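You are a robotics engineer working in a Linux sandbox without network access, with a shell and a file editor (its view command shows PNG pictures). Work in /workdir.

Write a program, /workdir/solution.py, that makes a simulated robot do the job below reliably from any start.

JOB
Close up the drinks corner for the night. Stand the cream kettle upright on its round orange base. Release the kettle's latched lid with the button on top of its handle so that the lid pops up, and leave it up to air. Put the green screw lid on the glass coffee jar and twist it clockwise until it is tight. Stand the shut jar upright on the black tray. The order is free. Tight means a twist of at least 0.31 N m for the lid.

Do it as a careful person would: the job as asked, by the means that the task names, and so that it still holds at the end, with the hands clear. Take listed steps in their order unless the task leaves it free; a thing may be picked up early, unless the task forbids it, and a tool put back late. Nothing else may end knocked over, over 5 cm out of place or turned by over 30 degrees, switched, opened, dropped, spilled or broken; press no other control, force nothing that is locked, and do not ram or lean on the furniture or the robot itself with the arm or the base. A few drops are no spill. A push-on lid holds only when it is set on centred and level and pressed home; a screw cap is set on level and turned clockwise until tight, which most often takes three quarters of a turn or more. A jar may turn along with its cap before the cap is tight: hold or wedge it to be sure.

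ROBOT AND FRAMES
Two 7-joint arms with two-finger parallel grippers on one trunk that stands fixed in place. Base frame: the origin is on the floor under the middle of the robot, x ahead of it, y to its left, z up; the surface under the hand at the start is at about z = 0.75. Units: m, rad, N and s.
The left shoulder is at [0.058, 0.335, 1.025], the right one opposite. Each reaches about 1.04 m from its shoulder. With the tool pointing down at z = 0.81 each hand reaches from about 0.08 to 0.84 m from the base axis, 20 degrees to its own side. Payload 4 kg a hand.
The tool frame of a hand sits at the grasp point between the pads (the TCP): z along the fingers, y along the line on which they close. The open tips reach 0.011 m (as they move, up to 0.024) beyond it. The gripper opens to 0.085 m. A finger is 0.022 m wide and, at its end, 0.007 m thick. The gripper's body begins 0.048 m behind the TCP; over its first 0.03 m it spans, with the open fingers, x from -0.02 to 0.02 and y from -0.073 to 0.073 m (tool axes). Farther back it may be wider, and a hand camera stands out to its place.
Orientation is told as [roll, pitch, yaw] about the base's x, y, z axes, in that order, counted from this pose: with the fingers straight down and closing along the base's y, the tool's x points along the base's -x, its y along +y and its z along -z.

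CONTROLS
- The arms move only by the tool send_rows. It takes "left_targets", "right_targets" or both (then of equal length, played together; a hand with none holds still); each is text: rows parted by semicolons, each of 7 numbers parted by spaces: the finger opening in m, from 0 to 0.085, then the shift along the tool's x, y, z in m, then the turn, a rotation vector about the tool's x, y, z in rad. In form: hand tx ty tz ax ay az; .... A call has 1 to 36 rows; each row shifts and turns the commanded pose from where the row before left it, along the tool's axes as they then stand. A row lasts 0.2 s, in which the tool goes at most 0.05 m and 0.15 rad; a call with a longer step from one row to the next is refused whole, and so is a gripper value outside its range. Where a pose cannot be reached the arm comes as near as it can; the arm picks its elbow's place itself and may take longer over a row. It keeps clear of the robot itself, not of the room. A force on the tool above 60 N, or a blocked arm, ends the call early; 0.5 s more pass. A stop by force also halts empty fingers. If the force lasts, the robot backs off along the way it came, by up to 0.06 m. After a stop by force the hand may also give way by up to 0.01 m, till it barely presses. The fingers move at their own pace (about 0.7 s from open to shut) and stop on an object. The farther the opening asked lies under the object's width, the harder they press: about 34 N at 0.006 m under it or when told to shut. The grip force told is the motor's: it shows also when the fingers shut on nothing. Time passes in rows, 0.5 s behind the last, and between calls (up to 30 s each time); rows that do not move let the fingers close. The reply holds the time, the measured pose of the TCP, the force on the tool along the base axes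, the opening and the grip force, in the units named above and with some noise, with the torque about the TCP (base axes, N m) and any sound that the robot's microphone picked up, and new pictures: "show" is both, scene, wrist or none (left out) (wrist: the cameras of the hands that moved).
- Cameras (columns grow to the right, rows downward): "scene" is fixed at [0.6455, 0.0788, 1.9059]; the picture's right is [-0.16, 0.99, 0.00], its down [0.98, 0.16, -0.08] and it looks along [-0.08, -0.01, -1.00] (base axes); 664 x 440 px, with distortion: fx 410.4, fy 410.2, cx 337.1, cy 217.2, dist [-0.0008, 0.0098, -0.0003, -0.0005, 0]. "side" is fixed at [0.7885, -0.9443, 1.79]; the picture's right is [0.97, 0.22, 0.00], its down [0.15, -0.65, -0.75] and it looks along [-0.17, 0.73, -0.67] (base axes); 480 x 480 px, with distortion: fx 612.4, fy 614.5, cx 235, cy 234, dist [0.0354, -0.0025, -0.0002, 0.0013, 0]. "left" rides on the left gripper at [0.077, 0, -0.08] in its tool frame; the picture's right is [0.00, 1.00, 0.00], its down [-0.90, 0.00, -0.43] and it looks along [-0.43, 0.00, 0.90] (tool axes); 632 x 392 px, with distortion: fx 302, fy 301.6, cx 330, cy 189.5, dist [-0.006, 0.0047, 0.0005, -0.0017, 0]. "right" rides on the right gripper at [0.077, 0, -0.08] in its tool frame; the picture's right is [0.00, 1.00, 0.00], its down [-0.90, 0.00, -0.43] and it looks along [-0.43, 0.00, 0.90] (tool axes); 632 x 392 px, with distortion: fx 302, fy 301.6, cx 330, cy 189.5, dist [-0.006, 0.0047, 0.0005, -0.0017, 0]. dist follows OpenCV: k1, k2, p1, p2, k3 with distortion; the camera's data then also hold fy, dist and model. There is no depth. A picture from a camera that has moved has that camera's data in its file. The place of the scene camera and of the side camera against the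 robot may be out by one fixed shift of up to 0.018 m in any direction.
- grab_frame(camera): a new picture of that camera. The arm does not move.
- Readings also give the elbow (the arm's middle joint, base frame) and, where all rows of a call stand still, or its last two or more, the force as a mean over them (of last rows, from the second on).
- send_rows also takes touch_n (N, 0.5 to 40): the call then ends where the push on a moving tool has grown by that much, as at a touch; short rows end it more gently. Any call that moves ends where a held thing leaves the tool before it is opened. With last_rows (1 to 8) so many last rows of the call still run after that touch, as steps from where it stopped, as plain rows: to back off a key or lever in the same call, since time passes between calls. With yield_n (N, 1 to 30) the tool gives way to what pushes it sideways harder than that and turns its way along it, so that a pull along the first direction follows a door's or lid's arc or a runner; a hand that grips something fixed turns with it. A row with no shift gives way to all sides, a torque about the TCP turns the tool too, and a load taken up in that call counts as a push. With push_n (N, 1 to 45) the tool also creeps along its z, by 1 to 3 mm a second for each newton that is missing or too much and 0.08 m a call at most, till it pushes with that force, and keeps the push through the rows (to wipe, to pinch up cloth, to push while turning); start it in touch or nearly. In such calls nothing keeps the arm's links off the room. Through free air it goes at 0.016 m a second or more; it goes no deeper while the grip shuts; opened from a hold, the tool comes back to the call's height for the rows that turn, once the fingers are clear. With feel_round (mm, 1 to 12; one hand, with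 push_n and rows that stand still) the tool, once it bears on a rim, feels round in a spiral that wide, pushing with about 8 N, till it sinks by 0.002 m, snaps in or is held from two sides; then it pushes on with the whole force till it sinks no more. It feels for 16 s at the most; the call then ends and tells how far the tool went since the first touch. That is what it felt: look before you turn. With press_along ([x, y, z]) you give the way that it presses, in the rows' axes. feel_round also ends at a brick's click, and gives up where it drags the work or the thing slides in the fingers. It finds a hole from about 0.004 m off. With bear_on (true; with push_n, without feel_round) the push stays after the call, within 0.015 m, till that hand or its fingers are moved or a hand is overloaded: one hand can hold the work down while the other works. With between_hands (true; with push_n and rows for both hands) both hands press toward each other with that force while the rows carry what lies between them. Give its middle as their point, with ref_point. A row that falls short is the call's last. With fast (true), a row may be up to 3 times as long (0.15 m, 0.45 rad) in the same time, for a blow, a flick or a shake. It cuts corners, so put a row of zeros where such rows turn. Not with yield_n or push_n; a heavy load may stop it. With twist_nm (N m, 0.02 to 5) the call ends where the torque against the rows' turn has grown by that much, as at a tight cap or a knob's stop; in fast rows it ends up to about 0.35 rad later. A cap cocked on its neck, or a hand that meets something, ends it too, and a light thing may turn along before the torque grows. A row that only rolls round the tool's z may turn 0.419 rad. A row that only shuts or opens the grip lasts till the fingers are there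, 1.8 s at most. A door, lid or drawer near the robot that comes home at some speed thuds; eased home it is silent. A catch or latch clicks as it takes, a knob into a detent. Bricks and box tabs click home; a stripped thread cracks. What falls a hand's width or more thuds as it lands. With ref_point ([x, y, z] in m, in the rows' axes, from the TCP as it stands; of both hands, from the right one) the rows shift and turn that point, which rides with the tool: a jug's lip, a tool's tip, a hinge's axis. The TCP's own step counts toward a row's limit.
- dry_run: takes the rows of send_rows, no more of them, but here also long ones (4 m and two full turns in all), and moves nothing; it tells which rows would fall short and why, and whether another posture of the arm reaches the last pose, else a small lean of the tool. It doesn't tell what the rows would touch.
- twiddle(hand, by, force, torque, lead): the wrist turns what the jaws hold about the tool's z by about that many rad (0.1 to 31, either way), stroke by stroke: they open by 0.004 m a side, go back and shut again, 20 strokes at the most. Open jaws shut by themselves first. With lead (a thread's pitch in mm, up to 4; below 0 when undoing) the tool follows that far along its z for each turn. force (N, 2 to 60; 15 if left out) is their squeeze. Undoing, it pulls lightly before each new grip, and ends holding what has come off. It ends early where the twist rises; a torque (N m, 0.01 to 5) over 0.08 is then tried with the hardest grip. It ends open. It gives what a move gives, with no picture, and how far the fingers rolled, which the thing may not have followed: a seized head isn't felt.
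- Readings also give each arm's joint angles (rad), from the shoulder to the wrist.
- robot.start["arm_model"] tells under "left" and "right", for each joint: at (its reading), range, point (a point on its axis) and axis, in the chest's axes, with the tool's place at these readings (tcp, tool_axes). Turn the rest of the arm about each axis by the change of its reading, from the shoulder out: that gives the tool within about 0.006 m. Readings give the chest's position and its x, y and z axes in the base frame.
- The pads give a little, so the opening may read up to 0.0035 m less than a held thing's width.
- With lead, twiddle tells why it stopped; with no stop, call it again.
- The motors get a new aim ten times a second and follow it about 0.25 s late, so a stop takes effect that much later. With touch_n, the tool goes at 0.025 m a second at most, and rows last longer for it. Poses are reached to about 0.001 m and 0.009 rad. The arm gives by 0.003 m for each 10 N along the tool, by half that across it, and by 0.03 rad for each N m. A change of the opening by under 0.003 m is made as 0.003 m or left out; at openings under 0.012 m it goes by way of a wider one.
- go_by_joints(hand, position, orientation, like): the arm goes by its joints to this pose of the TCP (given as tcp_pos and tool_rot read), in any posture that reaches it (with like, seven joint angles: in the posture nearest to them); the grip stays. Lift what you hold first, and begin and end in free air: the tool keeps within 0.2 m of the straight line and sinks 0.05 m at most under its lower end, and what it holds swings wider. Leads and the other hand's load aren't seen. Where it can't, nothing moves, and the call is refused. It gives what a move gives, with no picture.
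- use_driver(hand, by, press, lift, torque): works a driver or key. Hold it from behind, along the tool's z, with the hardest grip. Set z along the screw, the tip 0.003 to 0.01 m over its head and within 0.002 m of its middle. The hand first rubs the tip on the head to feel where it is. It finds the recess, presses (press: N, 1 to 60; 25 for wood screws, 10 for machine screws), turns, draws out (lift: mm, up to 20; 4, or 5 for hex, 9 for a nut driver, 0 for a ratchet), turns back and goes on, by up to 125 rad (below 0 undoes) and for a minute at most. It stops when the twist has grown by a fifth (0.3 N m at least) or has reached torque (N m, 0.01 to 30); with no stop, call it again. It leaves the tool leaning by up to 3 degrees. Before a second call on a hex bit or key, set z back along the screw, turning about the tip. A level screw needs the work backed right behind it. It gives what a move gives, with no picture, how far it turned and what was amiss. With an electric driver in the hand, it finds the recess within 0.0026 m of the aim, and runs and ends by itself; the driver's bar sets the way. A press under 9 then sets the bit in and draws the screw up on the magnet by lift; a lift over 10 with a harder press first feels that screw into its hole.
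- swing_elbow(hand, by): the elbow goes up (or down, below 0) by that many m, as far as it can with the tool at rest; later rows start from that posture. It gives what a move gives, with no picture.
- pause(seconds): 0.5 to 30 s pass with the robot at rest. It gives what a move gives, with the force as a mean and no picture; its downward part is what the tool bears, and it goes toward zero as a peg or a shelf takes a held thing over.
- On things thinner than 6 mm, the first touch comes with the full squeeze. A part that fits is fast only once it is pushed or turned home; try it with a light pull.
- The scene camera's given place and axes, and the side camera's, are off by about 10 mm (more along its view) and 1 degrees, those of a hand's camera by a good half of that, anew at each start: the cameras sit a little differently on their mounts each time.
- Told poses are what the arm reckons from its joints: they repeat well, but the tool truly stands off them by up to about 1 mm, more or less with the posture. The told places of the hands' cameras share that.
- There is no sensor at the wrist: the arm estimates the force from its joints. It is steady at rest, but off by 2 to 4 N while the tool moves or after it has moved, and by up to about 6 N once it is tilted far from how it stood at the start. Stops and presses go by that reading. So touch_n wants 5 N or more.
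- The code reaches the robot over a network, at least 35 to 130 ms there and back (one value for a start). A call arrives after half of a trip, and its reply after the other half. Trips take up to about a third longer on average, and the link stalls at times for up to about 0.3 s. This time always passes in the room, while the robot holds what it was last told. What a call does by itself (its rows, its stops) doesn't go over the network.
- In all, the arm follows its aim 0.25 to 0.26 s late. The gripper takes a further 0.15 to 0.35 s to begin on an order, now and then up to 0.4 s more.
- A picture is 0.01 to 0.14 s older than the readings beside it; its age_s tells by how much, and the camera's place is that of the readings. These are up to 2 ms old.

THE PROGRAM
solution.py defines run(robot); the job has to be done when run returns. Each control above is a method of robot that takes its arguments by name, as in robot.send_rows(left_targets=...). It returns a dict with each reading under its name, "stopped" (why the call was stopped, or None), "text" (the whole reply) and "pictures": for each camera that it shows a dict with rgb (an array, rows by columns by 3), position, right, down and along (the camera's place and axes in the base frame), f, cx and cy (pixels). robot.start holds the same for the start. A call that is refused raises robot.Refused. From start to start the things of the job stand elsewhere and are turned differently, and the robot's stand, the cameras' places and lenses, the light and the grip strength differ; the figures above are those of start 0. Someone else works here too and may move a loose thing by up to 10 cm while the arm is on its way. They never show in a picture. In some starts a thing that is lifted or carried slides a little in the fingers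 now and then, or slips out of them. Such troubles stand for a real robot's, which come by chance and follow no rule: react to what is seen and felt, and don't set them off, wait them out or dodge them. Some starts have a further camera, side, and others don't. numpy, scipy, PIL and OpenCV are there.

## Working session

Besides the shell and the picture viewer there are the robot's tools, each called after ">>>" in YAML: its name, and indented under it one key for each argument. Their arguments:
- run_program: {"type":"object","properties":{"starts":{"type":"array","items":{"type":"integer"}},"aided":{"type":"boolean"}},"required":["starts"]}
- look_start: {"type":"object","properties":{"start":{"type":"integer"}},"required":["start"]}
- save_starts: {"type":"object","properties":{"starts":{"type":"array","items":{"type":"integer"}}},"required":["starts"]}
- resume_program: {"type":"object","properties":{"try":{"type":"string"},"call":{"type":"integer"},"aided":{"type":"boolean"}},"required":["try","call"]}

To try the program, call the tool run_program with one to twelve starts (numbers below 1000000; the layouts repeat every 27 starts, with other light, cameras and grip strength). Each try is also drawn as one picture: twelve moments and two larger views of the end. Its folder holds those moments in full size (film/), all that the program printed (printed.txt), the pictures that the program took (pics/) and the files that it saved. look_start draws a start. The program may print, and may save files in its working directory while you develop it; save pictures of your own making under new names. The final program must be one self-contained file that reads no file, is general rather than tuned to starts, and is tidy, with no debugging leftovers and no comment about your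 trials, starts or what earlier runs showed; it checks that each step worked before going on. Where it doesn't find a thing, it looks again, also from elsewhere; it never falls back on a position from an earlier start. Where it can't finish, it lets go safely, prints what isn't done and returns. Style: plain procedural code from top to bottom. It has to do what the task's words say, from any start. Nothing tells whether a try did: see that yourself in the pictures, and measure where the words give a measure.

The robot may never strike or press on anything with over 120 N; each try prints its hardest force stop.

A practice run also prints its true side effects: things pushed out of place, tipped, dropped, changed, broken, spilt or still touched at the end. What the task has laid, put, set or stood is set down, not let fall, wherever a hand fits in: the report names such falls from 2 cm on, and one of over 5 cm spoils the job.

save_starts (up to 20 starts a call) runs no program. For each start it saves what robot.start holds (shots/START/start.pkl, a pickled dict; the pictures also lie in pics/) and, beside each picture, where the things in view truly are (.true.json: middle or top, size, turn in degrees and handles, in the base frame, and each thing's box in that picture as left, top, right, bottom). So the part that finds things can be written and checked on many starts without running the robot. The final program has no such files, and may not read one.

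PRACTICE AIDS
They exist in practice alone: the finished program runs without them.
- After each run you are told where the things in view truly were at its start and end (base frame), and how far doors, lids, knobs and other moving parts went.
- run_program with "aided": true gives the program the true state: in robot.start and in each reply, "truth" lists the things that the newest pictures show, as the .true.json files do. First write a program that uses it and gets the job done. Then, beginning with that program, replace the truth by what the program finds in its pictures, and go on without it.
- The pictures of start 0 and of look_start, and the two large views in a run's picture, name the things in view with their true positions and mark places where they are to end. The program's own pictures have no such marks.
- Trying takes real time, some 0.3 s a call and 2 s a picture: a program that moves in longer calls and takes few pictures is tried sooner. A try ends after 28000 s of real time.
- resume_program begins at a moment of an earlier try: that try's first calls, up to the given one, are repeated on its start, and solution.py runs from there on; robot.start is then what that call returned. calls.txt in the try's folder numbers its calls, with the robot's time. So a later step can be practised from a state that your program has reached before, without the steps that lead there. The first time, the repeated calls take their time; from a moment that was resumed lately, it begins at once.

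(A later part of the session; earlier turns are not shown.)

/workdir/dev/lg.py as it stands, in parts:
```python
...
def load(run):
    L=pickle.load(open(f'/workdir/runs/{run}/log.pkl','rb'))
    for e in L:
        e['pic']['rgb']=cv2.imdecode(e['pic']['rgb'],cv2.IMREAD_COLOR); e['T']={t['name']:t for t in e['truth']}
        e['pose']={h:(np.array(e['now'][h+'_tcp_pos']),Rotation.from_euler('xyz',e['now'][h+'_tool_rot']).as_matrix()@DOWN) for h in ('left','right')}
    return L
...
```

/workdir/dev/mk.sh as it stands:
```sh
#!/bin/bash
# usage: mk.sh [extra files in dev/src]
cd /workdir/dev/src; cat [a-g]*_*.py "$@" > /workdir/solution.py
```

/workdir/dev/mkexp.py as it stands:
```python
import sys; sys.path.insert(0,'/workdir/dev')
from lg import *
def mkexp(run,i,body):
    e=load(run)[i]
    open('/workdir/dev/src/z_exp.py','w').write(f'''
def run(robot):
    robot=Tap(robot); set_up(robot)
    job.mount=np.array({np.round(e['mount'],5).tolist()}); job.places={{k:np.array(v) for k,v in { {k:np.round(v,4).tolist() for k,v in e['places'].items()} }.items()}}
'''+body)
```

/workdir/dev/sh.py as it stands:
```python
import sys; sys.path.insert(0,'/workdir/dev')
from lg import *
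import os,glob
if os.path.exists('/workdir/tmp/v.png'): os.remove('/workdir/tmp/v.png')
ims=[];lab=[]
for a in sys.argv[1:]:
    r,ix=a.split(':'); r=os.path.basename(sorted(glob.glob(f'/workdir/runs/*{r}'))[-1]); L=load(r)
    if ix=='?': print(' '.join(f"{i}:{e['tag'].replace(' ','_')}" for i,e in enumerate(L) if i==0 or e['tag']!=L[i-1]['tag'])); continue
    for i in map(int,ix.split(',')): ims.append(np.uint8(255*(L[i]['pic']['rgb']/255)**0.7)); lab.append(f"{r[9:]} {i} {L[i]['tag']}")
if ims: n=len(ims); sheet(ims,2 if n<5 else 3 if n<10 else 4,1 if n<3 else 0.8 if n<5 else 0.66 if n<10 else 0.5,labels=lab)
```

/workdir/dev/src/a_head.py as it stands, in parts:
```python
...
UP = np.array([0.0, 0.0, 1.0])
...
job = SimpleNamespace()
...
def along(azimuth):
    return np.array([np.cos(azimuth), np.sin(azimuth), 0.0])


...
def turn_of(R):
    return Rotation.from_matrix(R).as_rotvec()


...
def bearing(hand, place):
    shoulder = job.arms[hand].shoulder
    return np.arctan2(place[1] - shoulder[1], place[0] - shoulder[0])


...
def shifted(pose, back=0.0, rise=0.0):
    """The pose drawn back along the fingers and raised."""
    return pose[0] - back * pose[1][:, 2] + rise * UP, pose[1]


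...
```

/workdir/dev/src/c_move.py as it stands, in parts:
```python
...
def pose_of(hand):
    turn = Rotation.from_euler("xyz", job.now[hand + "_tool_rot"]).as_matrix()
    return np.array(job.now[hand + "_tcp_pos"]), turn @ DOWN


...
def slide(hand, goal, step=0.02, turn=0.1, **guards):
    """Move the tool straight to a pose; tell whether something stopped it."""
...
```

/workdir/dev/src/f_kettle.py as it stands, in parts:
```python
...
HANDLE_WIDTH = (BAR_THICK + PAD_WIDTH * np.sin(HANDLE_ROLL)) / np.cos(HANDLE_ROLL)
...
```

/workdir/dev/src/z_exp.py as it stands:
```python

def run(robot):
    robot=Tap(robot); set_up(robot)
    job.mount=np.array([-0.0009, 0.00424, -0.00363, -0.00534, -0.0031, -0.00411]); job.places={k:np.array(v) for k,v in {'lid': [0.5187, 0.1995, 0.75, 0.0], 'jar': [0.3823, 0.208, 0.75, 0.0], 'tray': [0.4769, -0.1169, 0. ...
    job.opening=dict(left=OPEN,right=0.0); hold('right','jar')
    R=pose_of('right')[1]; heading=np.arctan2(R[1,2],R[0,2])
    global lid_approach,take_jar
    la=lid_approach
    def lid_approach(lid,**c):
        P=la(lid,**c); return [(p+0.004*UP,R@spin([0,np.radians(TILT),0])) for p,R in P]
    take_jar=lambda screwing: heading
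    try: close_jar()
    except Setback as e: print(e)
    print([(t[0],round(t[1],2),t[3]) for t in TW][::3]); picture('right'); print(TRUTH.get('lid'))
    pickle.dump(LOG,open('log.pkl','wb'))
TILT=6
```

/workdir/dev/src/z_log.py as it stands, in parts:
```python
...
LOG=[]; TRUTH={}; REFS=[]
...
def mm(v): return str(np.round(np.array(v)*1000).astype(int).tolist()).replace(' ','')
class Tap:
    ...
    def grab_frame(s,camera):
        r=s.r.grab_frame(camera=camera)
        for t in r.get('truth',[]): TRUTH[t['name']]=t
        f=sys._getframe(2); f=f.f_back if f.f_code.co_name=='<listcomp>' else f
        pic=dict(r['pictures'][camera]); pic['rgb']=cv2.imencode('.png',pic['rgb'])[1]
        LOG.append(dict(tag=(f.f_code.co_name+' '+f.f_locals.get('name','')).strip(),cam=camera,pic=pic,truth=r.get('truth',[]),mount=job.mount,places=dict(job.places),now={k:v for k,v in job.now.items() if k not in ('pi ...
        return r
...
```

>>> run_program:
  starts: [278,281,282,284,290,299,321,300,316,323]

```text
start 278: the program ran to its end; ended at 401 s after 241 calls; force stops 0; side effects: none; picture: runs/041_start278/film.png
truly, at the start (base frame, m): electric kettle middle [0.646, 0.144, 0.824], turned -26.0 degrees; kettle base top [0.912, 0.405, 0.766], turned -90.0 degrees; kettle lid middle [0.631, 0.151, 0.896], turned to 0.0 degrees (shut 0.0, open 80.0); coffee jar middle [0.514, 0.292, 0.804], turned -108.0 degrees; tea tray top [0.477, -0.117, 0.755], turned -9.0 degrees; desk light switch rocker middle [0.18, 0.484, 1.143], turned to 7.0 degrees (shut -7.0, open 7.0); leather tray middle [0.477, -0.117, 0.761], turned -9.0 degrees; lid middle [0.47, 0.2, 0.763], turned -90.0 degrees; kettle lid button middle [0.696, 0.119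, 0.898], slid to -0.0 (shut 0.0, open 0.003)
truly, at the end (base frame, m): electric kettle middle [0.916, 0.389, 0.84], turned -86.0 degrees; kettle base top [0.912, 0.405, 0.766], turned -90.0 degrees; kettle lid middle [0.918, 0.356, 0.973], turned to 80.0 degrees (shut 0.0, open 80.0); coffee jar middle [0.48, -0.117, 0.809], turned -80.0 degrees; tea tray top [0.477, -0.117, 0.755], turned -9.0 degrees; teaspoon middle [0.632, -0.678, 0.757], turned -2.0 degrees; cleaning cloth middle [0.745, -0.511, 0.755], its own corners [[0.597, -0.462, 0.751], [0.733, -0.645, 0.751], [0.876, -0.57, 0.754], [0.744, -0.392, 0.773]], 66% lying open; tea bag middle [0.597, -0.76, 0.76]; lid middle [0.48, -0.117, 0.853], turned 95.0 degrees; tea bag middle [0.66, -0.758, 0.76]; bamboo dish middle [0.66, -0.758, 0.757], turned -89.0 degrees; mobile phone middle [0.663, 0.329, 0.755], turned -84.0 degrees
truly, parts that move: kettle lid turns from 0 (shut) to 80 (open) degrees: 0 at the start, 0 to 80 on the way, 80 at the end; desk light switch rocker turns from -7 (shut) to 7 (open) degrees: 7 at the start, 7 to 7 on the way, 7 at the end; kettle lid button slides from 0 (shut) to 3 (open) mm: -0 at the start, -0 to 0.7 on the way, -0 at the end; kettle switch turns from 0 (shut) to 14 (open) degrees: -0 at the start, -0 to -0 on the way, 0 at the end; earbud case lid turns from 0 (shut) to 100 (open) degrees: -0 at the start, -0 to -0 on the way, -0 at the end; top desk drawer slides from 0 (shut) to 360 (open) mm: 0 at the start, 0 to 0 on the way, 0 at the end; middle desk drawer slides from 0 (shut) to 360 (open) mm: 0 at the start, 0 to 0 on the way, 0 at the end
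sv6 cal7/0.7 turned271 F40/39 The lid is screwed on with 0.61 N m.
slid jar [2,3,-2] slid jar [0,0,0] The jar stands on the tray.
turn_kettle slid kettle [0,2,-9] slid kettle [0,-1,-8] low28 low16 The kettle stands on its base.
The kettle's lid is up.

start 281: the program ran to its end; ended at 451 s after 257 calls; force stops 0; side effects: none; picture: runs/041_start281/film.png
truly, at the start (base frame, m): electric kettle middle [0.582, 0.15, 0.824], turned 178.0 degrees; kettle base top [0.862, 0.455, 0.766], turned -90.0 degrees; kettle lid middle [0.598, 0.15, 0.896], turned to 0.0 degrees (shut 0.0, open 80.0); coffee jar middle [0.288, 0.083, 0.804], turned 12.0 degrees; tea tray top [0.497, -0.187, 0.755], turned -178.0 degrees; kettle lid button middle [0.526, 0.152, 0.898], slid to -0.0 (shut 0.0, open 0.003); desk light switch rocker middle [0.13, 0.534, 1.143], turned to 7.0 degrees (shut -7.0, open 7.0); leather tray middle [0.497, -0.187, 0.761], turned -178.0 degrees; kettle switch middle [0.52, 0.152, 0.765], turned to -0.0 degrees (shut 0.0, open 14.0); lid middle [0.42, 0.25, 0.763], turned -90.0 degrees
truly, at the end (base frame, m): electric kettle middle [0.849, 0.464, 0.84], turned 160.0 degrees; kettle base top [0.863, 0.456, 0.766], turned -90.0 degrees; kettle lid middle [0.818, 0.475, 0.973], turned to 80.0 degrees (shut 0.0, open 80.0); coffee jar middle [0.491, -0.188, 0.809], turned 9.0 degrees; tea tray top [0.497, -0.187, 0.755], turned -178.0 degrees; teaspoon middle [0.582, -0.628, 0.757], turned -2.0 degrees; tea bag middle [0.547, -0.71, 0.76]; cleaning cloth middle [0.695, -0.461, 0.755], its own corners [[0.547, -0.412, 0.751], [0.683, -0.595, 0.751], [0.826, -0.52, 0.754], [0.694, -0.342, 0.773]], 66% lying open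; tea bag middle [0.61, -0.708, 0.76]; bamboo dish middle [0.61, -0.708, 0.757], turned -89.0 degrees; lid middle [0.491, -0.188, 0.853], turned 70.0 degrees; tea bag middle [0.673, -0.706, 0.76]; stoneware cup middle [0.769, 0.075, 0.785], turned 44.0 degrees; mobile phone middle [0.613, 0.379, 0.755], turned -84.0 degrees
truly, parts that move: kettle lid turns from 0 (shut) to 80 (open) degrees: 0 at the start, 0 to 80 on the way, 80 at the end; kettle lid button slides from 0 (shut) to 3 (open) mm: -0 at the start, -0 to 3 on the way, -0 at the end; desk light switch rocker turns from -7 (shut) to 7 (open) degrees: 7 at the start, 7 to 7 on the way, 7 at the end; kettle switch turns from 0 (shut) to 14 (open) degrees: -0 at the start, -0 to -0 on the way, 0 at the end; earbud case lid turns from 0 (shut) to 100 (open) degrees: -0 at the start, -0 to -0 on the way, -0 at the end; top desk drawer slides from 0 (shut) to 360 (open) mm: 0 at the start, 0 to 0 on the way, 0 at the end
sv6 sv6 MOVED jar [-258,327] 9 t93 cal6/0.8 MOVED tray [-50,49] 2 t136 REF turned277 F23/23 The lid is screwed on with 0.77 N m.
The jar stands on the tray.
low26 low16 The kettle stands on its base.
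The kettle's lid is up.

start 282: the program ran to its end; ended at 375 s after 232 calls; force stops 0; side effects: none; picture: runs/041_start282/film.png
truly, at the start (base frame, m): electric kettle middle [0.723, 0.115, 0.824], turned -86.0 degrees; kettle base top [0.923, 0.268, 0.766], turned 1.0 degrees; kettle lid middle [0.722, 0.132, 0.896], turned to 0.0 degrees (shut 0.0, open 80.0); coffee jar middle [0.682, 0.266, 0.804], turned -83.0 degrees; tea tray top [0.438, -0.13, 0.755], turned -92.0 degrees; leather tray middle [0.438, -0.13, 0.761], turned -92.0 degrees; desk light switch rocker middle [0.23, 0.534, 1.143], turned to 7.0 degrees (shut -7.0, open 7.0); kettle lid button middle [0.727, 0.06, 0.898], slid to -0.0 (shut 0.0, open 0.003); kettle switch middle [0.728, 0.054, 0.765], turned to -0.0 degrees (shut 0.0, open 14.0)
truly, at the end (base frame, m): electric kettle middle [0.923, 0.25, 0.84], turned -96.0 degrees; kettle base top [0.923, 0.268, 0.766], turned 1.0 degrees; kettle lid middle [0.92, 0.218, 0.973], turned to 80.0 degrees (shut 0.0, open 80.0); coffee jar middle [0.439, -0.071, 0.809], turned -83.0 degrees; tea tray top [0.438, -0.13, 0.755], turned -92.0 degrees; lid middle [0.439, -0.071, 0.853], turned -47.0 degrees; teaspoon middle [0.682, -0.628, 0.757], turned -2.0 degrees; tea bag middle [0.647, -0.71, 0.76]; tea bag middle [0.71, -0.708, 0.76]; bamboo dish middle [0.71, -0.708, 0.757], turned -89.0 degrees; kettle lid button middle [0.918, 0.194, 0.914], slid to -0.0 (shut 0.0, open 0.003); cleaning cloth middle [0.795, -0.461, 0.755], its own corners [[0.647, -0.412, 0.751], [0.783, -0.595, 0.751], [0.926, -0.52, 0.754], [0.794, -0.342, 0.773]], 66% lying open
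truly, parts that move: kettle lid turns from 0 (shut) to 80 (open) degrees: 0 at the start, 0 to 80 on the way, 80 at the end; desk light switch rocker turns from -7 (shut) to 7 (open) degrees: 7 at the start, 7 to 7 on the way, 7 at the end; kettle lid button slides from 0 (shut) to 3 (open) mm: -0 at the start, -0 to 2.9 on the way, -0 at the end; kettle switch turns from 0 (shut) to 14 (open) degrees: -0 at the start, -0 to -0 on the way, 0 at the end; earbud case lid turns from 0 (shut) to 100 (open) degrees: -0 at the start, -0 to -0 on the way, -0 at the end; top desk drawer slides from 0 (shut) to 360 (open) mm: 0 at the start, 0 to 0 on the way, 0 at the end; middle desk drawer slides from 0 (shut) to 360 (open) mm: 0 at the start, 0 to 0 on the way, 0 at the end
sv6 cal7/0.6 turned277 F23/24 The lid is screwed on with 0.71 N m.
The jar stands on the tray.
low27 low15 The kettle stands on its base.
The kettle's lid is up.

start 284: the program ran to its end; ended at 343 s after 210 calls; force stops 0; side effects: none; picture: runs/041_start284/film.png
truly, at the start (base frame, m): electric kettle middle [0.69, 0.173, 0.824], turned -90.0 degrees; kettle base top [0.912, 0.455, 0.766], turned -90.0 degrees; kettle lid middle [0.69, 0.19, 0.896], turned to 0.0 degrees (shut 0.0, open 80.0); coffee jar middle [0.553, 0.273, 0.804], turned -157.0 degrees; tea tray top [0.611, -0.116, 0.755], turned 94.0 degrees; desk light switch rocker middle [0.18, 0.534, 1.143], turned to 7.0 degrees (shut -7.0, open 7.0); lid middle [0.47, 0.25, 0.763], turned -90.0 degrees; mobile phone middle [0.663, 0.379, 0.755], turned -84.0 degrees; kettle lid button middle [0.69, 0.117, 0.898], slid to -0.0 (shut 0.0, open 0.003); leather tray middle [0.611, -0.116, 0.761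], turned 94.0 degrees
truly, at the end (base frame, m): electric kettle middle [0.917, 0.438, 0.84], turned -82.0 degrees; kettle base top [0.912, 0.455, 0.766], turned -90.0 degrees; kettle lid middle [0.921, 0.405, 0.973], turned to 80.0 degrees (shut 0.0, open 80.0); coffee jar middle [0.609, -0.115, 0.809], turned -152.0 degrees; tea tray top [0.611, -0.116, 0.755], turned 94.0 degrees; teaspoon middle [0.632, -0.628, 0.757], turned -2.0 degrees; tea bag middle [0.597, -0.71, 0.76]; tea bag middle [0.66, -0.708, 0.76]; bamboo dish middle [0.66, -0.708, 0.757], turned -89.0 degrees; cleaning cloth middle [0.745, -0.461, 0.755], its own corners [[0.597, -0.412, 0.751], [0.733, -0.595, 0.751], [0.876, -0.52, 0.754], [0.744, -0.342, 0.773]], 66% lying open; lid middle [0.609, -0.115, 0.853], turned 45.0 degrees; tea bag middle [0.723, -0.706, 0.76]
truly, parts that move: kettle lid turns from 0 (shut) to 80 (open) degrees: 0 at the start, 0 to 80 on the way, 80 at the end; desk light switch rocker turns from -7 (shut) to 7 (open) degrees: 7 at the start, 7 to 7 on the way, 7 at the end; kettle lid button slides from 0 (shut) to 3 (open) mm: -0 at the start, -0 to 3 on the way, -0 at the end; kettle switch turns from 0 (shut) to 14 (open) degrees: -0 at the start, -0 to -0 on the way, 0 at the end; earbud case lid turns from 0 (shut) to 100 (open) degrees: -0 at the start, -0 to -0 on the way, -0 at the end
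sv6 cal6/1.2 MOVED tray [-5,107] 2 t82 turned272 F28/27 The lid is screwed on with 0.73 N m.
The jar stands on the tray.
low27 low16 The kettle stands on its base.
The kettle's lid is up.

start 290: the program ran to its end; ended at 674 s after 400 calls; force stops 0; side effects: none; picture: runs/041_start290/film.png
truly, at the start (base frame, m): electric kettle middle [0.865, 0.197, 0.824], turned -177.0 degrees; kettle base top [0.912, 0.405, 0.766], turned -90.0 degrees; kettle lid middle [0.881, 0.198, 0.896], turned to 0.0 degrees (shut 0.0, open 80.0); coffee jar middle [0.336, 0.034, 0.804], turned -44.0 degrees; tea tray top [0.454, -0.204, 0.755], turned 24.0 degrees; lid middle [0.47, 0.2, 0.763], turned -90.0 degrees; mobile phone middle [0.663, 0.329, 0.755], turned -84.0 degrees; kettle lid button middle [0.809, 0.194, 0.898], slid to -0.0 (shut 0.0, open 0.003); earbud case lid middle [0.782, 0.396, 0.77], turned to -0.0 degrees (shut 0.0, open 100.0)
truly, at the end (base frame, m): electric kettle middle [0.893, 0.42, 0.84], turned 150.0 degrees; kettle base top [0.905, 0.413, 0.766], turned -84.0 degrees; kettle lid middle [0.865, 0.437, 0.973], turned to 80.0 degrees (shut 0.0, open 80.0); coffee jar middle [0.457, -0.206, 0.809], turned -49.0 degrees; tea tray top [0.454, -0.204, 0.755], turned 24.0 degrees; lid middle [0.457, -0.206, 0.854], turned 74.0 degrees; teaspoon middle [0.632, -0.678, 0.757], turned -2.0 degrees; cleaning cloth middle [0.745, -0.511, 0.755], its own corners [[0.597, -0.462, 0.751], [0.733, -0.645, 0.751], [0.876, -0.57, 0.754], [0.744, -0.392, 0.773]], 66% lying open; tea bag middle [0.597, -0.76, 0.76]; bamboo dish middle [0.66, -0.758, 0.757], turned -89.0 degrees; mobile phone middle [0.663, 0.329, 0.755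], turned -84.0 degrees
truly, parts that move: kettle lid turns from 0 (shut) to 80 (open) degrees: 0 at the start, 0 to 80 on the way, 80 at the end; kettle lid button slides from 0 (shut) to 3 (open) mm: -0 at the start, -0 to -0 on the way, -0 at the end; earbud case lid turns from 0 (shut) to 100 (open) degrees: -0 at the start, -0 to -0 on the way, -0 at the end; kettle switch turns from 0 (shut) to 14 (open) degrees: -0 at the start, -0 to -0 on the way, 0 at the end; top desk drawer slides from 0 (shut) to 360 (open) mm: 0 at the start, 0 to 0 on the way, 0 at the end; middle desk drawer slides from 0 (shut) to 360 (open) mm: 0 at the start, 0 to 0 on the way, 0 at the end
sv6 cal7/1.5 REF feel6 turned269 F29/26 The lid is screwed on with 0.57 N m.
The jar stands on the tray.
MOVED base [-15,1] 1 t298 turn_kettle low9 Setback: the kettle did not sink onto its base.
  at t380 pic53 ['kettle_to_base', 'seat_kettle'] None
low4 slid kettle [-10,7,9] sv6 Setback: the base is nowhere to be seen.
  at t459 pic70 ['kettle_to_base', 'locate', 'locate'] None
sv6 Setback: the base is nowhere to be seen.
  at t517 pic84 ['kettle_to_base', 'locate', 'locate'] None
sv6 Setback: the base is nowhere to be seen.
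  at t586 pic99 ['kettle_to_base', 'locate', 'locate'] None
sv6 Setback: the base is nowhere to be seen.
  at t652 pic114 ['kettle_to_base', 'locate', 'locate'] None
MOVED kettle [35,-5] 2 t668 The kettle's lid is up.
Not done: standing the kettle on its base.

start 299: the program ran to its end; ended at 724 s after 436 calls; force stops 0; side effects: none; picture: runs/041_start299/film.png
truly, at the start (base frame, m): electric kettle middle [0.755, 0.231, 0.824], turned 158.0 degrees; kettle base top [0.967, 0.241, 0.766], turned 126.0 degrees; kettle lid middle [0.77, 0.225, 0.896], turned to 0.0 degrees (shut 0.0, open 80.0); coffee jar middle [0.521, 0.105, 0.804], turned 112.0 degrees; tea tray top [0.53, -0.129, 0.755], turned -93.0 degrees; desk light switch rocker middle [0.18, 0.534, 1.143], turned to 7.0 degrees (shut -7.0, open 7.0); kettle lid button middle [0.703, 0.252, 0.898], slid to -0.0 (shut 0.0, open 0.003); lid middle [0.47, 0.25, 0.763], turned -90.0 degrees; leather tray middle [0.53, -0.129, 0.761], turned -93.0 degrees
truly, at the end (base frame, m): electric kettle middle [0.921, 0.28, 0.84], turned 127.0 degrees; kettle base top [0.932, 0.267, 0.766], turned 125.0 degrees; kettle lid middle [0.902, 0.306, 0.973], turned to 80.0 degrees (shut 0.0, open 80.0); coffee jar middle [0.527, -0.131, 0.809], turned 110.0 degrees; tea tray top [0.53, -0.129, 0.755], turned -93.0 degrees; teaspoon middle [0.632, -0.628, 0.757], turned -2.0 degrees; tea bag middle [0.597, -0.71, 0.76]; bamboo dish middle [0.66, -0.708, 0.757], turned -89.0 degrees; cleaning cloth middle [0.745, -0.461, 0.755], its own corners [[0.597, -0.412, 0.751], [0.733, -0.595, 0.751], [0.876, -0.52, 0.754], [0.744, -0.342, 0.773]], 66% lying open; lid middle [0.527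, -0.131, 0.853], turned 40.0 degrees; kettle lid button middle [0.887, 0.325, 0.914], slid to -0.0 (shut 0.0, open 0.003)
truly, parts that move: kettle lid turns from 0 (shut) to 80 (open) degrees: 0 at the start, 0 to 80 on the way, 80 at the end; desk light switch rocker turns from -7 (shut) to 7 (open) degrees: 7 at the start, 7 to 7 on the way, 7 at the end; kettle lid button slides from 0 (shut) to 3 (open) mm: -0 at the start, -0 to 2.4 on the way, -0 at the end; kettle switch turns from 0 (shut) to 14 (open) degrees: -0 at the start, -0 to -0 on the way, 0 at the end; earbud case lid turns from 0 (shut) to 100 (open) degrees: -0 at the start, -0 to -0 on the way, -0 at the end
sv6 cal7/1.9 turned274 F42/42 The lid is screwed on with 0.65 N m.
The jar stands on the tray.
pull_base slid kettle [0,0,-19] slid kettle [-3,1,-19] low8 Setback: the kettle did not sink onto its base.
  at t377 pic55 ['kettle_to_base', 'seat_kettle'] None
low-34 MOVED kettle [21,8] 2 t420 sv6 Setback: the base is nowhere to be seen.
  at t471 pic71 ['kettle_to_base', 'locate', 'locate'] None
sv6 Setback: the base is nowhere to be seen.
  at t539 pic86 ['kettle_to_base', 'locate', 'locate'] None
sv6 Setback: the base is nowhere to be seen.
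  at t602 pic100 ['kettle_to_base', 'locate', 'locate'] None
sv6 Setback: the base is nowhere to be seen.
  at t666 pic115 ['kettle_to_base', 'locate', 'locate'] None
Setback: the kettle's lid stayed down.
  at t695 pic119 ['pop_lid'] None
The kettle's lid is up.
Not done: standing the kettle on its base.

start 321: the program ran to its end; ended at 512 s after 306 calls; force stops 0; side effects: none; picture: runs/041_start321/film.png
truly, at the start (base frame, m): electric kettle middle [0.651, 0.139, 0.824], turned -86.0 degrees; kettle base top [0.975, 0.221, 0.766], turned 32.0 degrees; kettle lid middle [0.65, 0.156, 0.896], turned to 0.0 degrees (shut 0.0, open 80.0); coffee jar middle [0.434, 0.097, 0.804], turned -141.0 degrees; tea tray top [0.483, -0.165, 0.755], turned -71.0 degrees; desk light switch rocker middle [0.18, 0.484, 1.143], turned to 7.0 degrees (shut -7.0, open 7.0); leather tray middle [0.483, -0.165, 0.761], turned -71.0 degrees; kettle lid button middle [0.656, 0.084, 0.898], slid to -0.0 (shut 0.0, open 0.003); lid middle [0.47, 0.2, 0.763], turned -90.0 degrees
truly, at the end (base frame, m): electric kettle middle [0.934, 0.241, 0.84], turned 128.0 degrees; kettle base top [0.942, 0.226, 0.766], turned 32.0 degrees; kettle lid middle [0.914, 0.266, 0.973], turned to 80.0 degrees (shut 0.0, open 80.0); coffee jar middle [0.486, -0.165, 0.809], turned -142.0 degrees; tea tray top [0.483, -0.165, 0.755], turned -71.0 degrees; teaspoon middle [0.632, -0.678, 0.757], turned -2.0 degrees; cleaning cloth middle [0.745, -0.511, 0.755], its own corners [[0.597, -0.462, 0.751], [0.733, -0.645, 0.751], [0.876, -0.57, 0.754], [0.744, -0.392, 0.773]], 66% lying open; tea bag middle [0.597, -0.76, 0.76]; lid middle [0.486, -0.165, 0.853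], turned 57.0 degrees; bamboo dish middle [0.66, -0.758, 0.757], turned -89.0 degrees; kettle lid button middle [0.899, 0.285, 0.914], slid to -0.0 (shut 0.0, open 0.003); mobile phone middle [0.663, 0.329, 0.755], turned -84.0 degrees
truly, parts that move: kettle lid turns from 0 (shut) to 80 (open) degrees: 0 at the start, 0 to 80 on the way, 80 at the end; desk light switch rocker turns from -7 (shut) to 7 (open) degrees: 7 at the start, 7 to 7 on the way, 7 at the end; kettle lid button slides from 0 (shut) to 3 (open) mm: -0 at the start, -0 to 0.3 on the way, -0 at the end; kettle switch turns from 0 (shut) to 14 (open) degrees: -0 at the start, -0 to -0 on the way, 0 at the end; earbud case lid turns from 0 (shut) to 100 (open) degrees: -0 at the start, -0 to -0 on the way, -0 at the end
sv6 cal7/0.7 turned271 F31/31 The lid is screwed on with 0.65 N m.
The jar stands on the tray.
turn_kettle pull_base low26 low17 The kettle stands on its base.
The kettle's lid is up.

start 300: the program ran to its end; ended at 459 s after 247 calls; force stops 0; side effects: none; picture: runs/041_start300/film.png
truly, at the start (base frame, m): electric kettle middle [0.63, 0.089, 0.824], turned 0.0 degrees; kettle base top [0.873, 0.234, 0.766], turned -147.0 degrees; kettle lid middle [0.613, 0.089, 0.896], turned to 0.0 degrees (shut 0.0, open 80.0); coffee jar middle [0.358, 0.048, 0.804], turned 59.0 degrees; tea tray top [0.479, -0.198, 0.755], turned -8.0 degrees; lid middle [0.47, 0.2, 0.763], turned -90.0 degrees; kettle lid button middle [0.686, 0.089, 0.898], slid to -0.0 (shut 0.0, open 0.003); desk light switch rocker middle [0.18, 0.484, 1.143], turned to 7.0 degrees (shut -7.0, open 7.0); mobile phone middle [0.663, 0.329, 0.755], turned -84.0 degrees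; kettle switch middle [0.692, 0.089, 0.765], turned to -0.0 degrees (shut 0.0, open 14.0); leather tray middle [0.479, -0.198, 0.761], turned -8.0 degrees
truly, at the end (base frame, m): electric kettle middle [0.869, 0.216, 0.84], turned -106.0 degrees; kettle base top [0.873, 0.234, 0.766], turned -147.0 degrees; kettle lid middle [0.86, 0.185, 0.973], turned to 80.0 degrees (shut 0.0, open 80.0); coffee jar middle [0.48, -0.201, 0.809], turned 60.0 degrees; tea tray top [0.479, -0.198, 0.755], turned -8.0 degrees; kettle lid button middle [0.853, 0.162, 0.914], slid to -0.0 (shut 0.0, open 0.003); lid middle [0.48, -0.201, 0.854], turned 77.0 degrees; teaspoon middle [0.632, -0.678, 0.757], turned -2.0 degrees; cleaning cloth middle [0.745, -0.511, 0.755], its own corners [[0.597, -0.462, 0.751], [0.733, -0.645, 0.751], [0.876, -0.57, 0.754], [0.744, -0.392, 0.773]], 66% lying open; tea bag middle [0.597, -0.76, 0.76]; bamboo dish middle [0.66, -0.758, 0.757], turned -89.0 degrees; mobile phone middle [0.663, 0.329, 0.755], turned -84.0 degrees
truly, parts that move: kettle lid turns from 0 (shut) to 80 (open) degrees: 0 at the start, 0 to 80 on the way, 80 at the end; kettle lid button slides from 0 (shut) to 3 (open) mm: -0 at the start, -0 to 0.7 on the way, -0 at the end; desk light switch rocker turns from -7 (shut) to 7 (open) degrees: 7 at the start, 7 to 7 on the way, 7 at the end; kettle switch turns from 0 (shut) to 14 (open) degrees: -0 at the start, -0 to -0 on the way, 0 at the end; earbud case lid turns from 0 (shut) to 100 (open) degrees: -0 at the start, -0 to -0 on the way, -0 at the end; top desk drawer slides from 0 (shut) to 360 (open) mm: 0 at the start, 0 to 0 on the way, 0 at the end; middle desk drawer slides from 0 (shut) to 360 (open) mm: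 0 at the start, 0 to 0 on the way, 0 at the end
sv6 cal7/1.0 REF REF slid lid [0,-1,5] feel8 turned266 F27/28 The lid is screwed on with 0.66 N m.
The jar stands on the tray.
turn_kettle slid kettle [-1,2,-8] slid kettle [1,-2,-8] slid kettle [0,0,-12] low26 low17 The kettle stands on its base.
The kettle's lid is up.

start 316: the program ran to its end; ended at 428 s after 264 calls; force stops 0; side effects: none; picture: runs/041_start316/film.png
truly, at the start (base frame, m): electric kettle middle [0.679, 0.151, 0.824], turned -97.0 degrees; kettle base top [0.912, 0.405, 0.766], turned -90.0 degrees; kettle lid middle [0.681, 0.168, 0.896], turned to 0.0 degrees (shut 0.0, open 80.0); coffee jar middle [0.547, 0.108, 0.804], turned 106.0 degrees; tea tray top [0.512, -0.196, 0.755], turned 97.0 degrees; desk light switch rocker middle [0.18, 0.484, 1.143], turned to 7.0 degrees (shut -7.0, open 7.0); lid middle [0.47, 0.2, 0.763], turned -90.0 degrees; kettle lid button middle [0.672, 0.096, 0.898], slid to -0.0 (shut 0.0, open 0.003); leather tray middle [0.512, -0.196, 0.761], turned 97.0 degrees
truly, at the end (base frame, m): electric kettle middle [0.916, 0.389, 0.84], turned -85.0 degrees; kettle base top [0.913, 0.405, 0.766], turned -90.0 degrees; kettle lid middle [0.919, 0.356, 0.973], turned to 80.0 degrees (shut 0.0, open 80.0); coffee jar middle [0.515, -0.196, 0.809], turned 105.0 degrees; tea tray top [0.512, -0.196, 0.755], turned 97.0 degrees; lid middle [0.515, -0.196, 0.853], turned 28.0 degrees; teaspoon middle [0.632, -0.678, 0.757], turned -2.0 degrees; cleaning cloth middle [0.745, -0.511, 0.755], its own corners [[0.597, -0.462, 0.751], [0.733, -0.645, 0.751], [0.876, -0.57, 0.754], [0.744, -0.392, 0.773]], 66% lying open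; tea bag middle [0.597, -0.76, 0.76]; tea bag middle [0.66, -0.758, 0.76]; mobile phone middle [0.663, 0.329, 0.755], turned -84.0 degrees; bamboo dish middle [0.66, -0.758, 0.757], turned -89.0 degrees
truly, parts that move: kettle lid turns from 0 (shut) to 80 (open) degrees: 0 at the start, 0 to 80 on the way, 80 at the end; desk light switch rocker turns from -7 (shut) to 7 (open) degrees: 7 at the start, 7 to 7 on the way, 7 at the end; kettle lid button slides from 0 (shut) to 3 (open) mm: -0 at the start, -0 to 0.4 on the way, -0 at the end; kettle switch turns from 0 (shut) to 14 (open) degrees: -0 at the start, -0 to -0 on the way, 0 at the end; earbud case lid turns from 0 (shut) to 100 (open) degrees: -0 at the start, -0 to -0 on the way, -0 at the end; top desk drawer slides from 0 (shut) to 360 (open) mm: 0 at the start, 0 to 0 on the way, 0 at the end; middle desk drawer slides from 0 (shut) to 360 (open) mm: 0 at the start, 0 to 0 on the way, 0 at the end
sv6 cal7/0.9 MOVED tray [-3,58] 2 t91 feel7 turned271 F37/38 The lid is screwed on with 0.66 N m.
REF REF The jar stands on the tray.
low25 low27 low27 low27 low25 low15 The kettle stands on its base.
The kettle's lid is up.

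start 323: the program ran to its end; ended at 1092 s after 800 calls; force stops 0; side effects: none; picture: runs/041_start323/film.png
truly, at the start (base frame, m): electric kettle middle [0.652, 0.145, 0.824], turned 85.0 degrees; kettle base top [0.918, 0.216, 0.766], turned 50.0 degrees; kettle lid middle [0.651, 0.129, 0.896], turned to 0.0 degrees (shut 0.0, open 80.0); coffee jar middle [0.336, -0.01, 0.804], turned -163.0 degrees; tea tray top [0.471, -0.23, 0.755], turned 91.0 degrees; leather tray middle [0.471, -0.23, 0.761], turned 91.0 degrees; desk light switch rocker middle [0.18, 0.484, 1.143], turned to 7.0 degrees (shut -7.0, open 7.0); kettle lid button middle [0.657, 0.201, 0.898], slid to -0.0 (shut 0.0, open 0.003); lid middle [0.47, 0.2, 0.763], turned -90.0 degrees
truly, at the end (base frame, m): electric kettle middle [0.679, 0.13, 0.824], turned 68.0 degrees; kettle base top [0.886, 0.235, 0.766], turned 53.0 degrees; kettle lid middle [0.692, 0.16, 0.957], turned to 80.0 degrees (shut 0.0, open 80.0); coffee jar middle [0.47, -0.232, 0.809], turned -174.0 degrees; tea tray top [0.471, -0.23, 0.755], turned 91.0 degrees; kettle lid button middle [0.7, 0.182, 0.898], slid to -0.0 (shut 0.0, open 0.003); lid middle [0.47, -0.232, 0.854], turned 70.0 degrees; teaspoon middle [0.632, -0.678, 0.757], turned -2.0 degrees; cleaning cloth middle [0.745, -0.511, 0.755], its own corners [[0.597, -0.462, 0.751], [0.733, -0.645, 0.751], [0.876, -0.57, 0.754], [0.744, -0.392, 0.773]], 66% lying open; tea bag middle [0.597, -0.76, 0.76]; tea bag middle [0.66, -0.758, 0.76]; leather tray middle [0.471, -0.23, 0.761], turned 91.0 degrees; bamboo dish middle [0.66, -0.758, 0.757], turned -89.0 degrees; mobile phone middle [0.663, 0.329, 0.755],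 turned -84.0 degrees
truly, parts that move: kettle lid turns from 0 (shut) to 80 (open) degrees: 0 at the start, 0 to 80 on the way, 80 at the end; desk light switch rocker turns from -7 (shut) to 7 (open) degrees: 7 at the start, 7 to 7 on the way, 7 at the end; kettle lid button slides from 0 (shut) to 3 (open) mm: -0 at the start, -0 to 0.8 on the way, -0 at the end; kettle switch turns from 0 (shut) to 14 (open) degrees: -0 at the start, -0 to -0 on the way, 0 at the end; earbud case lid turns from 0 (shut) to 100 (open) degrees: -0 at the start, -0 to -0 on the way, -0 at the end; top desk drawer slides from 0 (shut) to 360 (open) mm: 0 at the start, 0 to 0 on the way, 0 at the end; middle desk drawer slides from 0 (shut) to 360 (open) mm: 0 at the start, 0 to 0 on the way, 0 at the end
sv6 cal7/0.8 MOVED tray [-12,30] 2 t104 REF turned269 F21/18 The lid is screwed on with 0.60 N m.
The jar stands on the tray.
sweep_base turn_kettle slid kettle [-1,-3,-6] slid kettle [0,1,-5] low16 Setback: the kettle did not sink onto its base.
  at t452 pic64 ['kettle_to_base', 'seat_kettle'] None
slid kettle [-3,5,-7] slid kettle [1,4,-8] slid kettle [0,0,-8] retrace low0 slid kettle [0,0,0] slid kettle [-2,-4,-7] slid kettle [0,0,-6] low22 low16 low25 low23 low23 low16 low24 low25 low28 low28 low24 low34 low34 low34 low26 low34 low29 low34 Setback: the kettle did not sink onto its base.
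  at t685 pic118 ['kettle_to_base', 'seat_kettle'] None
slid kettle [-4,4,-7] slid kettle [0,4,-8] slid kettle [0,0,-8] retrace low0 slid kettle [-3,-7,-6] slid kettle [0,-1,-4] low6 Setback: the kettle did not sink onto its base.
  at t816 pic154 ['kettle_to_base', 'seat_kettle'] None
slid kettle [1,-1,-18] retrace low-1 Setback: the left hand met something on its way.
  at t893 pic173 ['kettle_to_base', 'take_kettle', 'reach'] stopped in row 9 (left hand): the force on the tool changed by as much as was asked; the commanded pose now lies on the row's line, as far along as the tool got
slid kettle [-1,-3,-3] slid kettle [0,1,-2] low19 low24 low28 low23 low14 Setback: the left hand met something on its way.
  at t1016 pic194 ['kettle_to_base', 'seat_kettle', 'reach'] stopped in row 6 (left hand): the held thing left the tool; the commanded pose is now the measured one
slid kettle [1,-1,-19] slid kettle [-2,2,-18] retrace low0 The kettle's lid is up.
Not done: standing the kettle on its base.
```

```bash
cd /workdir; cat > dev/pk.py <<'E'
import sys; sys.path.insert(0,'/workdir/dev')
from mkexp import *
run,i,offs=sys.argv[1],int(sys.argv[2]),sys.argv[3]
L=load(run); t=L[i]['now']['clock']
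print([l.strip() for l in open(f'/workdir/runs/{run}/calls.txt') if abs(float(l.split()[1])-t)<0.5])
mkexp(run,i,f'''    job.opening['left']=HANDLE_WIDTH-0.0025
    p0,R0=pose_of('left')
    def show(tag):
        robot.grab_frame(camera='scene'); k=TRUTH['electric kettle']; b=TRUTH['kettle base']; y=np.radians(k['yaw']); n=job.now
        bt=np.array(b.get('top',b.get('centre'))); sw=TRUTH.get('kettle switch'); lid=np.array(TRUTH['kettle lid']['centre'])
        print(tag,'z%.0f'%(1000*(job.aimed['left'][0][2]-p0[2])),'lag%.1f'%(1000*(pose_of('left')[0][2]-job.aimed['left'][0][2])),'F%.0f'%n['left_wrist_force'][2],'w%.0f/%.0f'%(1000*n['left_grip_width'],n['left_grasp_force']),
              'lid',mm(lid-bt-0.146*UP),'t',k.get('tilt',0),'b',mm(bt[:2]),'STOP' if n['stopped'] else '')
    show('0')
    for a,b,n in {offs}:
        off=(a*along(bearing('left',p0))+b*along(bearing('left',p0)+np.pi/2))/1000
        slide('left',(p0+off-0.006*UP,R0),step=0.005); show(str((a,b)))
        for i in range(n):
            slide('left',shifted(job.aimed['left'],rise=-0.003))
            if i>0: show(' ')
            if pose_of('left')[0][2]-job.aimed['left'][0][2]>0.0045: break
        slide('left',(p0+off-0.006*UP,R0),step=0.005); show('up')
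    pickle.dump(LOG,open('log.pkl','wb'))
''')
E
python3 dev/sh.py 041_start290:?; python3 - <<'E'
import sys; sys.path.insert(0,'dev')
from lg import *
for r,a,b in (('041_start290',49,56),('041_start299',51,58),('041_start323',61,66)):
  L=load(r); print(r)
  for i in range(a,b):
    e=L[i]; n=e['now']; print(' ',i,e['tag'][:9],round(n['clock']),np.round(e['pose']['left'][0]*1000).astype(int),n['left_grip_width'],n['left_grasp_force'],n['left_wrist_force'],np.round(e['places']['base'][:2],3))
E
```

```text
0:survey 6:locate_jar 7:locate_lid 8:calibrate 15:locate_tray 16:locate_lid 17:locate_jar 19:locate_lid 20:confirm_lid 21:sunk 25:glance_tray 26:sunk 36:locate_jar 37:locate_tray 38:locate_kettle 39:locate_base 40:confirm_kettle 41:locate_kettle 42:locate_base 43:confirm_kettle 44:sunk 53:attempt 54:sunk 55:locate_kettle 56:locate_base 58:survey 64:locate_base 70:attempt 71:locate_kettle 72:locate_base 74:survey 80:locate_base 84:attempt 85:locate_kettle 86:locate_base 88:survey 94:locate_base 99:attempt 100:locate_kettle 101:locate_base 103:survey 109:locate_base 114:attempt 115:locate_kettle
041_start290
  49 sunk 363 [807 329 876] 0.0327 16.7 [-2.3, 2.0, -9.8] [0.91  0.406]
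  50 sunk 364 [813 371 875] 0.0327 16.8 [-2.2, 2.5, -9.4] [0.91  0.406]
  51 sunk 365 [820 411 875] 0.0327 17.1 [-1.4, 1.9, -9.2] [0.91  0.406]
  52 sunk 366 [828 452 875] 0.0331 17.2 [-2.8, 1.7, -8.4] [0.91  0.406]
  53 attempt 381 [799 450 867] 0.0312 0.0 [-2.2, 2.1, 3.8] [0.91  0.406]
  54 sunk 394 [798 449 834] 0.0319 2.6 [-4.5, 2.1, 16.2] [0.91  0.406]
  55 locate ke 414 [ 795  402 1054] 0.0403 0.1 [-2.4, 1.0, 2.4] [0.91  0.406]
041_start299
  51 sunk 355 [736 304 894] 0.0343 20.8 [-2.0, -2.3, -7.7] [0.942 0.242]
  52 sunk 357 [774 310 895] 0.0343 20.7 [-0.9, -2.9, -7.6] [0.942 0.242]
  53 sunk 359 [822 313 893] 0.0343 20.8 [-1.5, -2.9, -7.7] [0.942 0.242]
  54 sunk 361 [878 313 894] 0.0343 20.5 [-1.1, 0.4, -8.6] [0.942 0.242]
  55 attempt 378 [850 314 879] 0.0313 1.3 [1.1, -2.6, -5.0] [0.942 0.242]
  56 sunk 403 [849 315 806] 0.0308 0.1 [-0.4, -2.0, 5.6] [0.942 0.242]
  57 locate ke 419 [ 829  249 1054] 0.04 0.0 [1.5, -0.5, 1.9] [0.942 0.242]
041_start323
  61 sunk 438 [770 289 879] 0.0364 20.4 [1.4, -1.4, -10.7] [0.918 0.215]
  62 sunk 440 [818 294 880] 0.0364 20.2 [0.7, 0.7, -11.1] [0.918 0.215]
  63 sunk 442 [867 297 880] 0.0364 20.2 [2.2, -1.3, -11.5] [0.918 0.215]
  64 attempt 452 [839 298 874] 0.0316 18.6 [1.3, -1.2, -12.9] [0.918 0.215]
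  65 sunk 453 [840 298 880] 0.0316 18.9 [1.9, -1.9, -11.2] [0.918 0.215]
```

```bash
cd /workdir; python3 - <<'E'
s=open('dev/pk.py').read()
s=s.replace("'F%.0f'%n['left_wrist_force'][2],","'F%.0f'%n['left_wrist_force'][2],'M%.2f'%(np.array(n['left_moment'])@np.cross(UP,along(y))),'r%.1f'%np.degrees(turn_of(pose_of('left')[1]@job.aimed['left'][1].T)@np.cross(UP,along(y))),")
s=s.replace("if pose_of('left')[0][2]-job.aimed['left'][0][2]>0.0045: break","if pose_of('left')[0][2]-job.aimed['left'][0][2]>0.0045 or job.now['left_grasp_force']<9: break")
open('dev/pk.py','w').write(s)
E
python3 dev/pk.py 041_start290 52 "((-28,0,8),(0,0,10))"; dev/mk.sh z_log.py z_exp.py
```

```text
['193 366.4 s go_by_joints', '194 366.4 s grab_frame']
```

>>> resume_program:
  try: "041_start290"
  call: 194
  aided: true

```text
start 290: the program ran to its end; ended at 376 s after 25 calls; force stops 0; side effects: kettle is still touched; picture: runs/042_start290/film.png
truly, at the start (base frame, m): electric kettle middle [0.865, 0.197, 0.824], turned -177.0 degrees; kettle base top [0.912, 0.405, 0.766], turned -90.0 degrees; kettle lid middle [0.881, 0.198, 0.896], turned to 0.0 degrees (shut 0.0, open 80.0); coffee jar middle [0.336, 0.034, 0.804], turned -44.0 degrees; tea tray top [0.454, -0.204, 0.755], turned 24.0 degrees; lid middle [0.47, 0.2, 0.763], turned -90.0 degrees; mobile phone middle [0.663, 0.329, 0.755], turned -84.0 degrees; kettle lid button middle [0.809, 0.194, 0.898], slid to -0.0 (shut 0.0, open 0.003); earbud case lid middle [0.782, 0.396, 0.77], turned to -0.0 degrees (shut 0.0, open 100.0)
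truly, at the end (base frame, m): electric kettle middle [0.9, 0.419, 0.84], turned 148.0 degrees; kettle base top [0.912, 0.408, 0.766], turned -87.0 degrees; kettle lid middle [0.914, 0.41, 0.912], turned to 0.0 degrees (shut 0.0, open 80.0); coffee jar middle [0.457, -0.206, 0.809], turned -49.0 degrees; tea tray top [0.454, -0.204, 0.755], turned 24.0 degrees; kettle lid button middle [0.852, 0.448, 0.914], slid to -0.0 (shut 0.0, open 0.003); kettle switch middle [0.847, 0.452, 0.781], turned to 0.0 degrees (shut 0.0, open 14.0); kettle cord middle [0.843, 0.464, 0.753]; earbud case lid middle [0.782, 0.396, 0.77], turned to -0.0 degrees (shut 0.0, open 100.0); lipstick middle [0.825, 0.403, 0.755], turned -74.0 degrees; earbud case middle [0.782, 0.396, 0.757], turned -66.0 degrees; kettle base middle [0.912, 0.408, 0.764], turned -87.0 degrees; water bottle middle [1.05, 0.423, 0.839], turned -52.0 degrees; bottle cap middle [1.05, 0.423, 0.924], turned -52.0 degrees; mobile phone middle [0.663, 0.329, 0.755], turned -84.0 degrees; kettle plug middle [1.034, 0.366, 0.761], turned -120.0 degrees
truly, parts that move: kettle lid turns from 0 (shut) to 80 (open) degrees: 0 at the start, 0 to 0 on the way, 0 at the end; kettle lid button slides from 0 (shut) to 3 (open) mm: -0 at the start, -0 to -0 on the way, -0 at the end; earbud case lid turns from 0 (shut) to 100 (open) degrees: -0 at the start, -0 to -0 on the way, -0 at the end; kettle switch turns from 0 (shut) to 14 (open) degrees: -0 at the start, -0 to -0 on the way, 0 at the end; top desk drawer slides from 0 (shut) to 360 (open) mm: 0 at the start, 0 to 0 on the way, 0 at the end; middle desk drawer slides from 0 (shut) to 360 (open) mm: 0 at the start, 0 to 0 on the way, 0 at the end
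0 z0 lag0.0 F-8 M-1.11 r0.0 w33/18 lid [3,9,29] t 0 b [912,405] 
(-28, 0) z-6 lag-0.9 F-8 M-1.13 r-0.0 w33/17 lid [-25,4,22] t 0 b [912,405] 
  z-12 lag-0.7 F-8 M-1.03 r-0.1 w33/17 lid [-25,4,17] t 0 b [912,405] 
  z-15 lag0.2 F-7 M-0.87 r0.3 w33/18 lid [-25,4,15] t 1 b [912,405] 
  z-18 lag2.0 F-4 M-0.66 r0.8 w33/18 lid [-25,4,15] t 1 b [912,405] 
  z-21 lag3.8 F-1 M-0.29 r1.2 w33/17 lid [-26,4,15] t 2 b [912,405] 
  z-24 lag1.6 F-1 M0.17 r0.8 w31/0 lid [-35,5,11] t 8 b [912,405] 
up z-17 lag0.0 F4 M0.16 r0.0 w31/0 lid [-31,9,9] t 8 b [912,405] STOP
(0, 0) z-6 lag-3.2 F-2 M-0.36 r-1.4 w32/16 lid [2,1,2] t 0 b [912,409] 
  z-12 lag2.7 F7 M-0.39 r-1.3 w32/15 lid [1,1,1] t 0 b [912,409] 
  z-15 lag5.5 F9 M-0.40 r-1.2 w32/16 lid [1,1,1] t 0 b [912,409] 
up z-6 lag-3.2 F-1 M-0.49 r-1.3 w32/16 lid [2,2,2] t 0 b [912,408]
```

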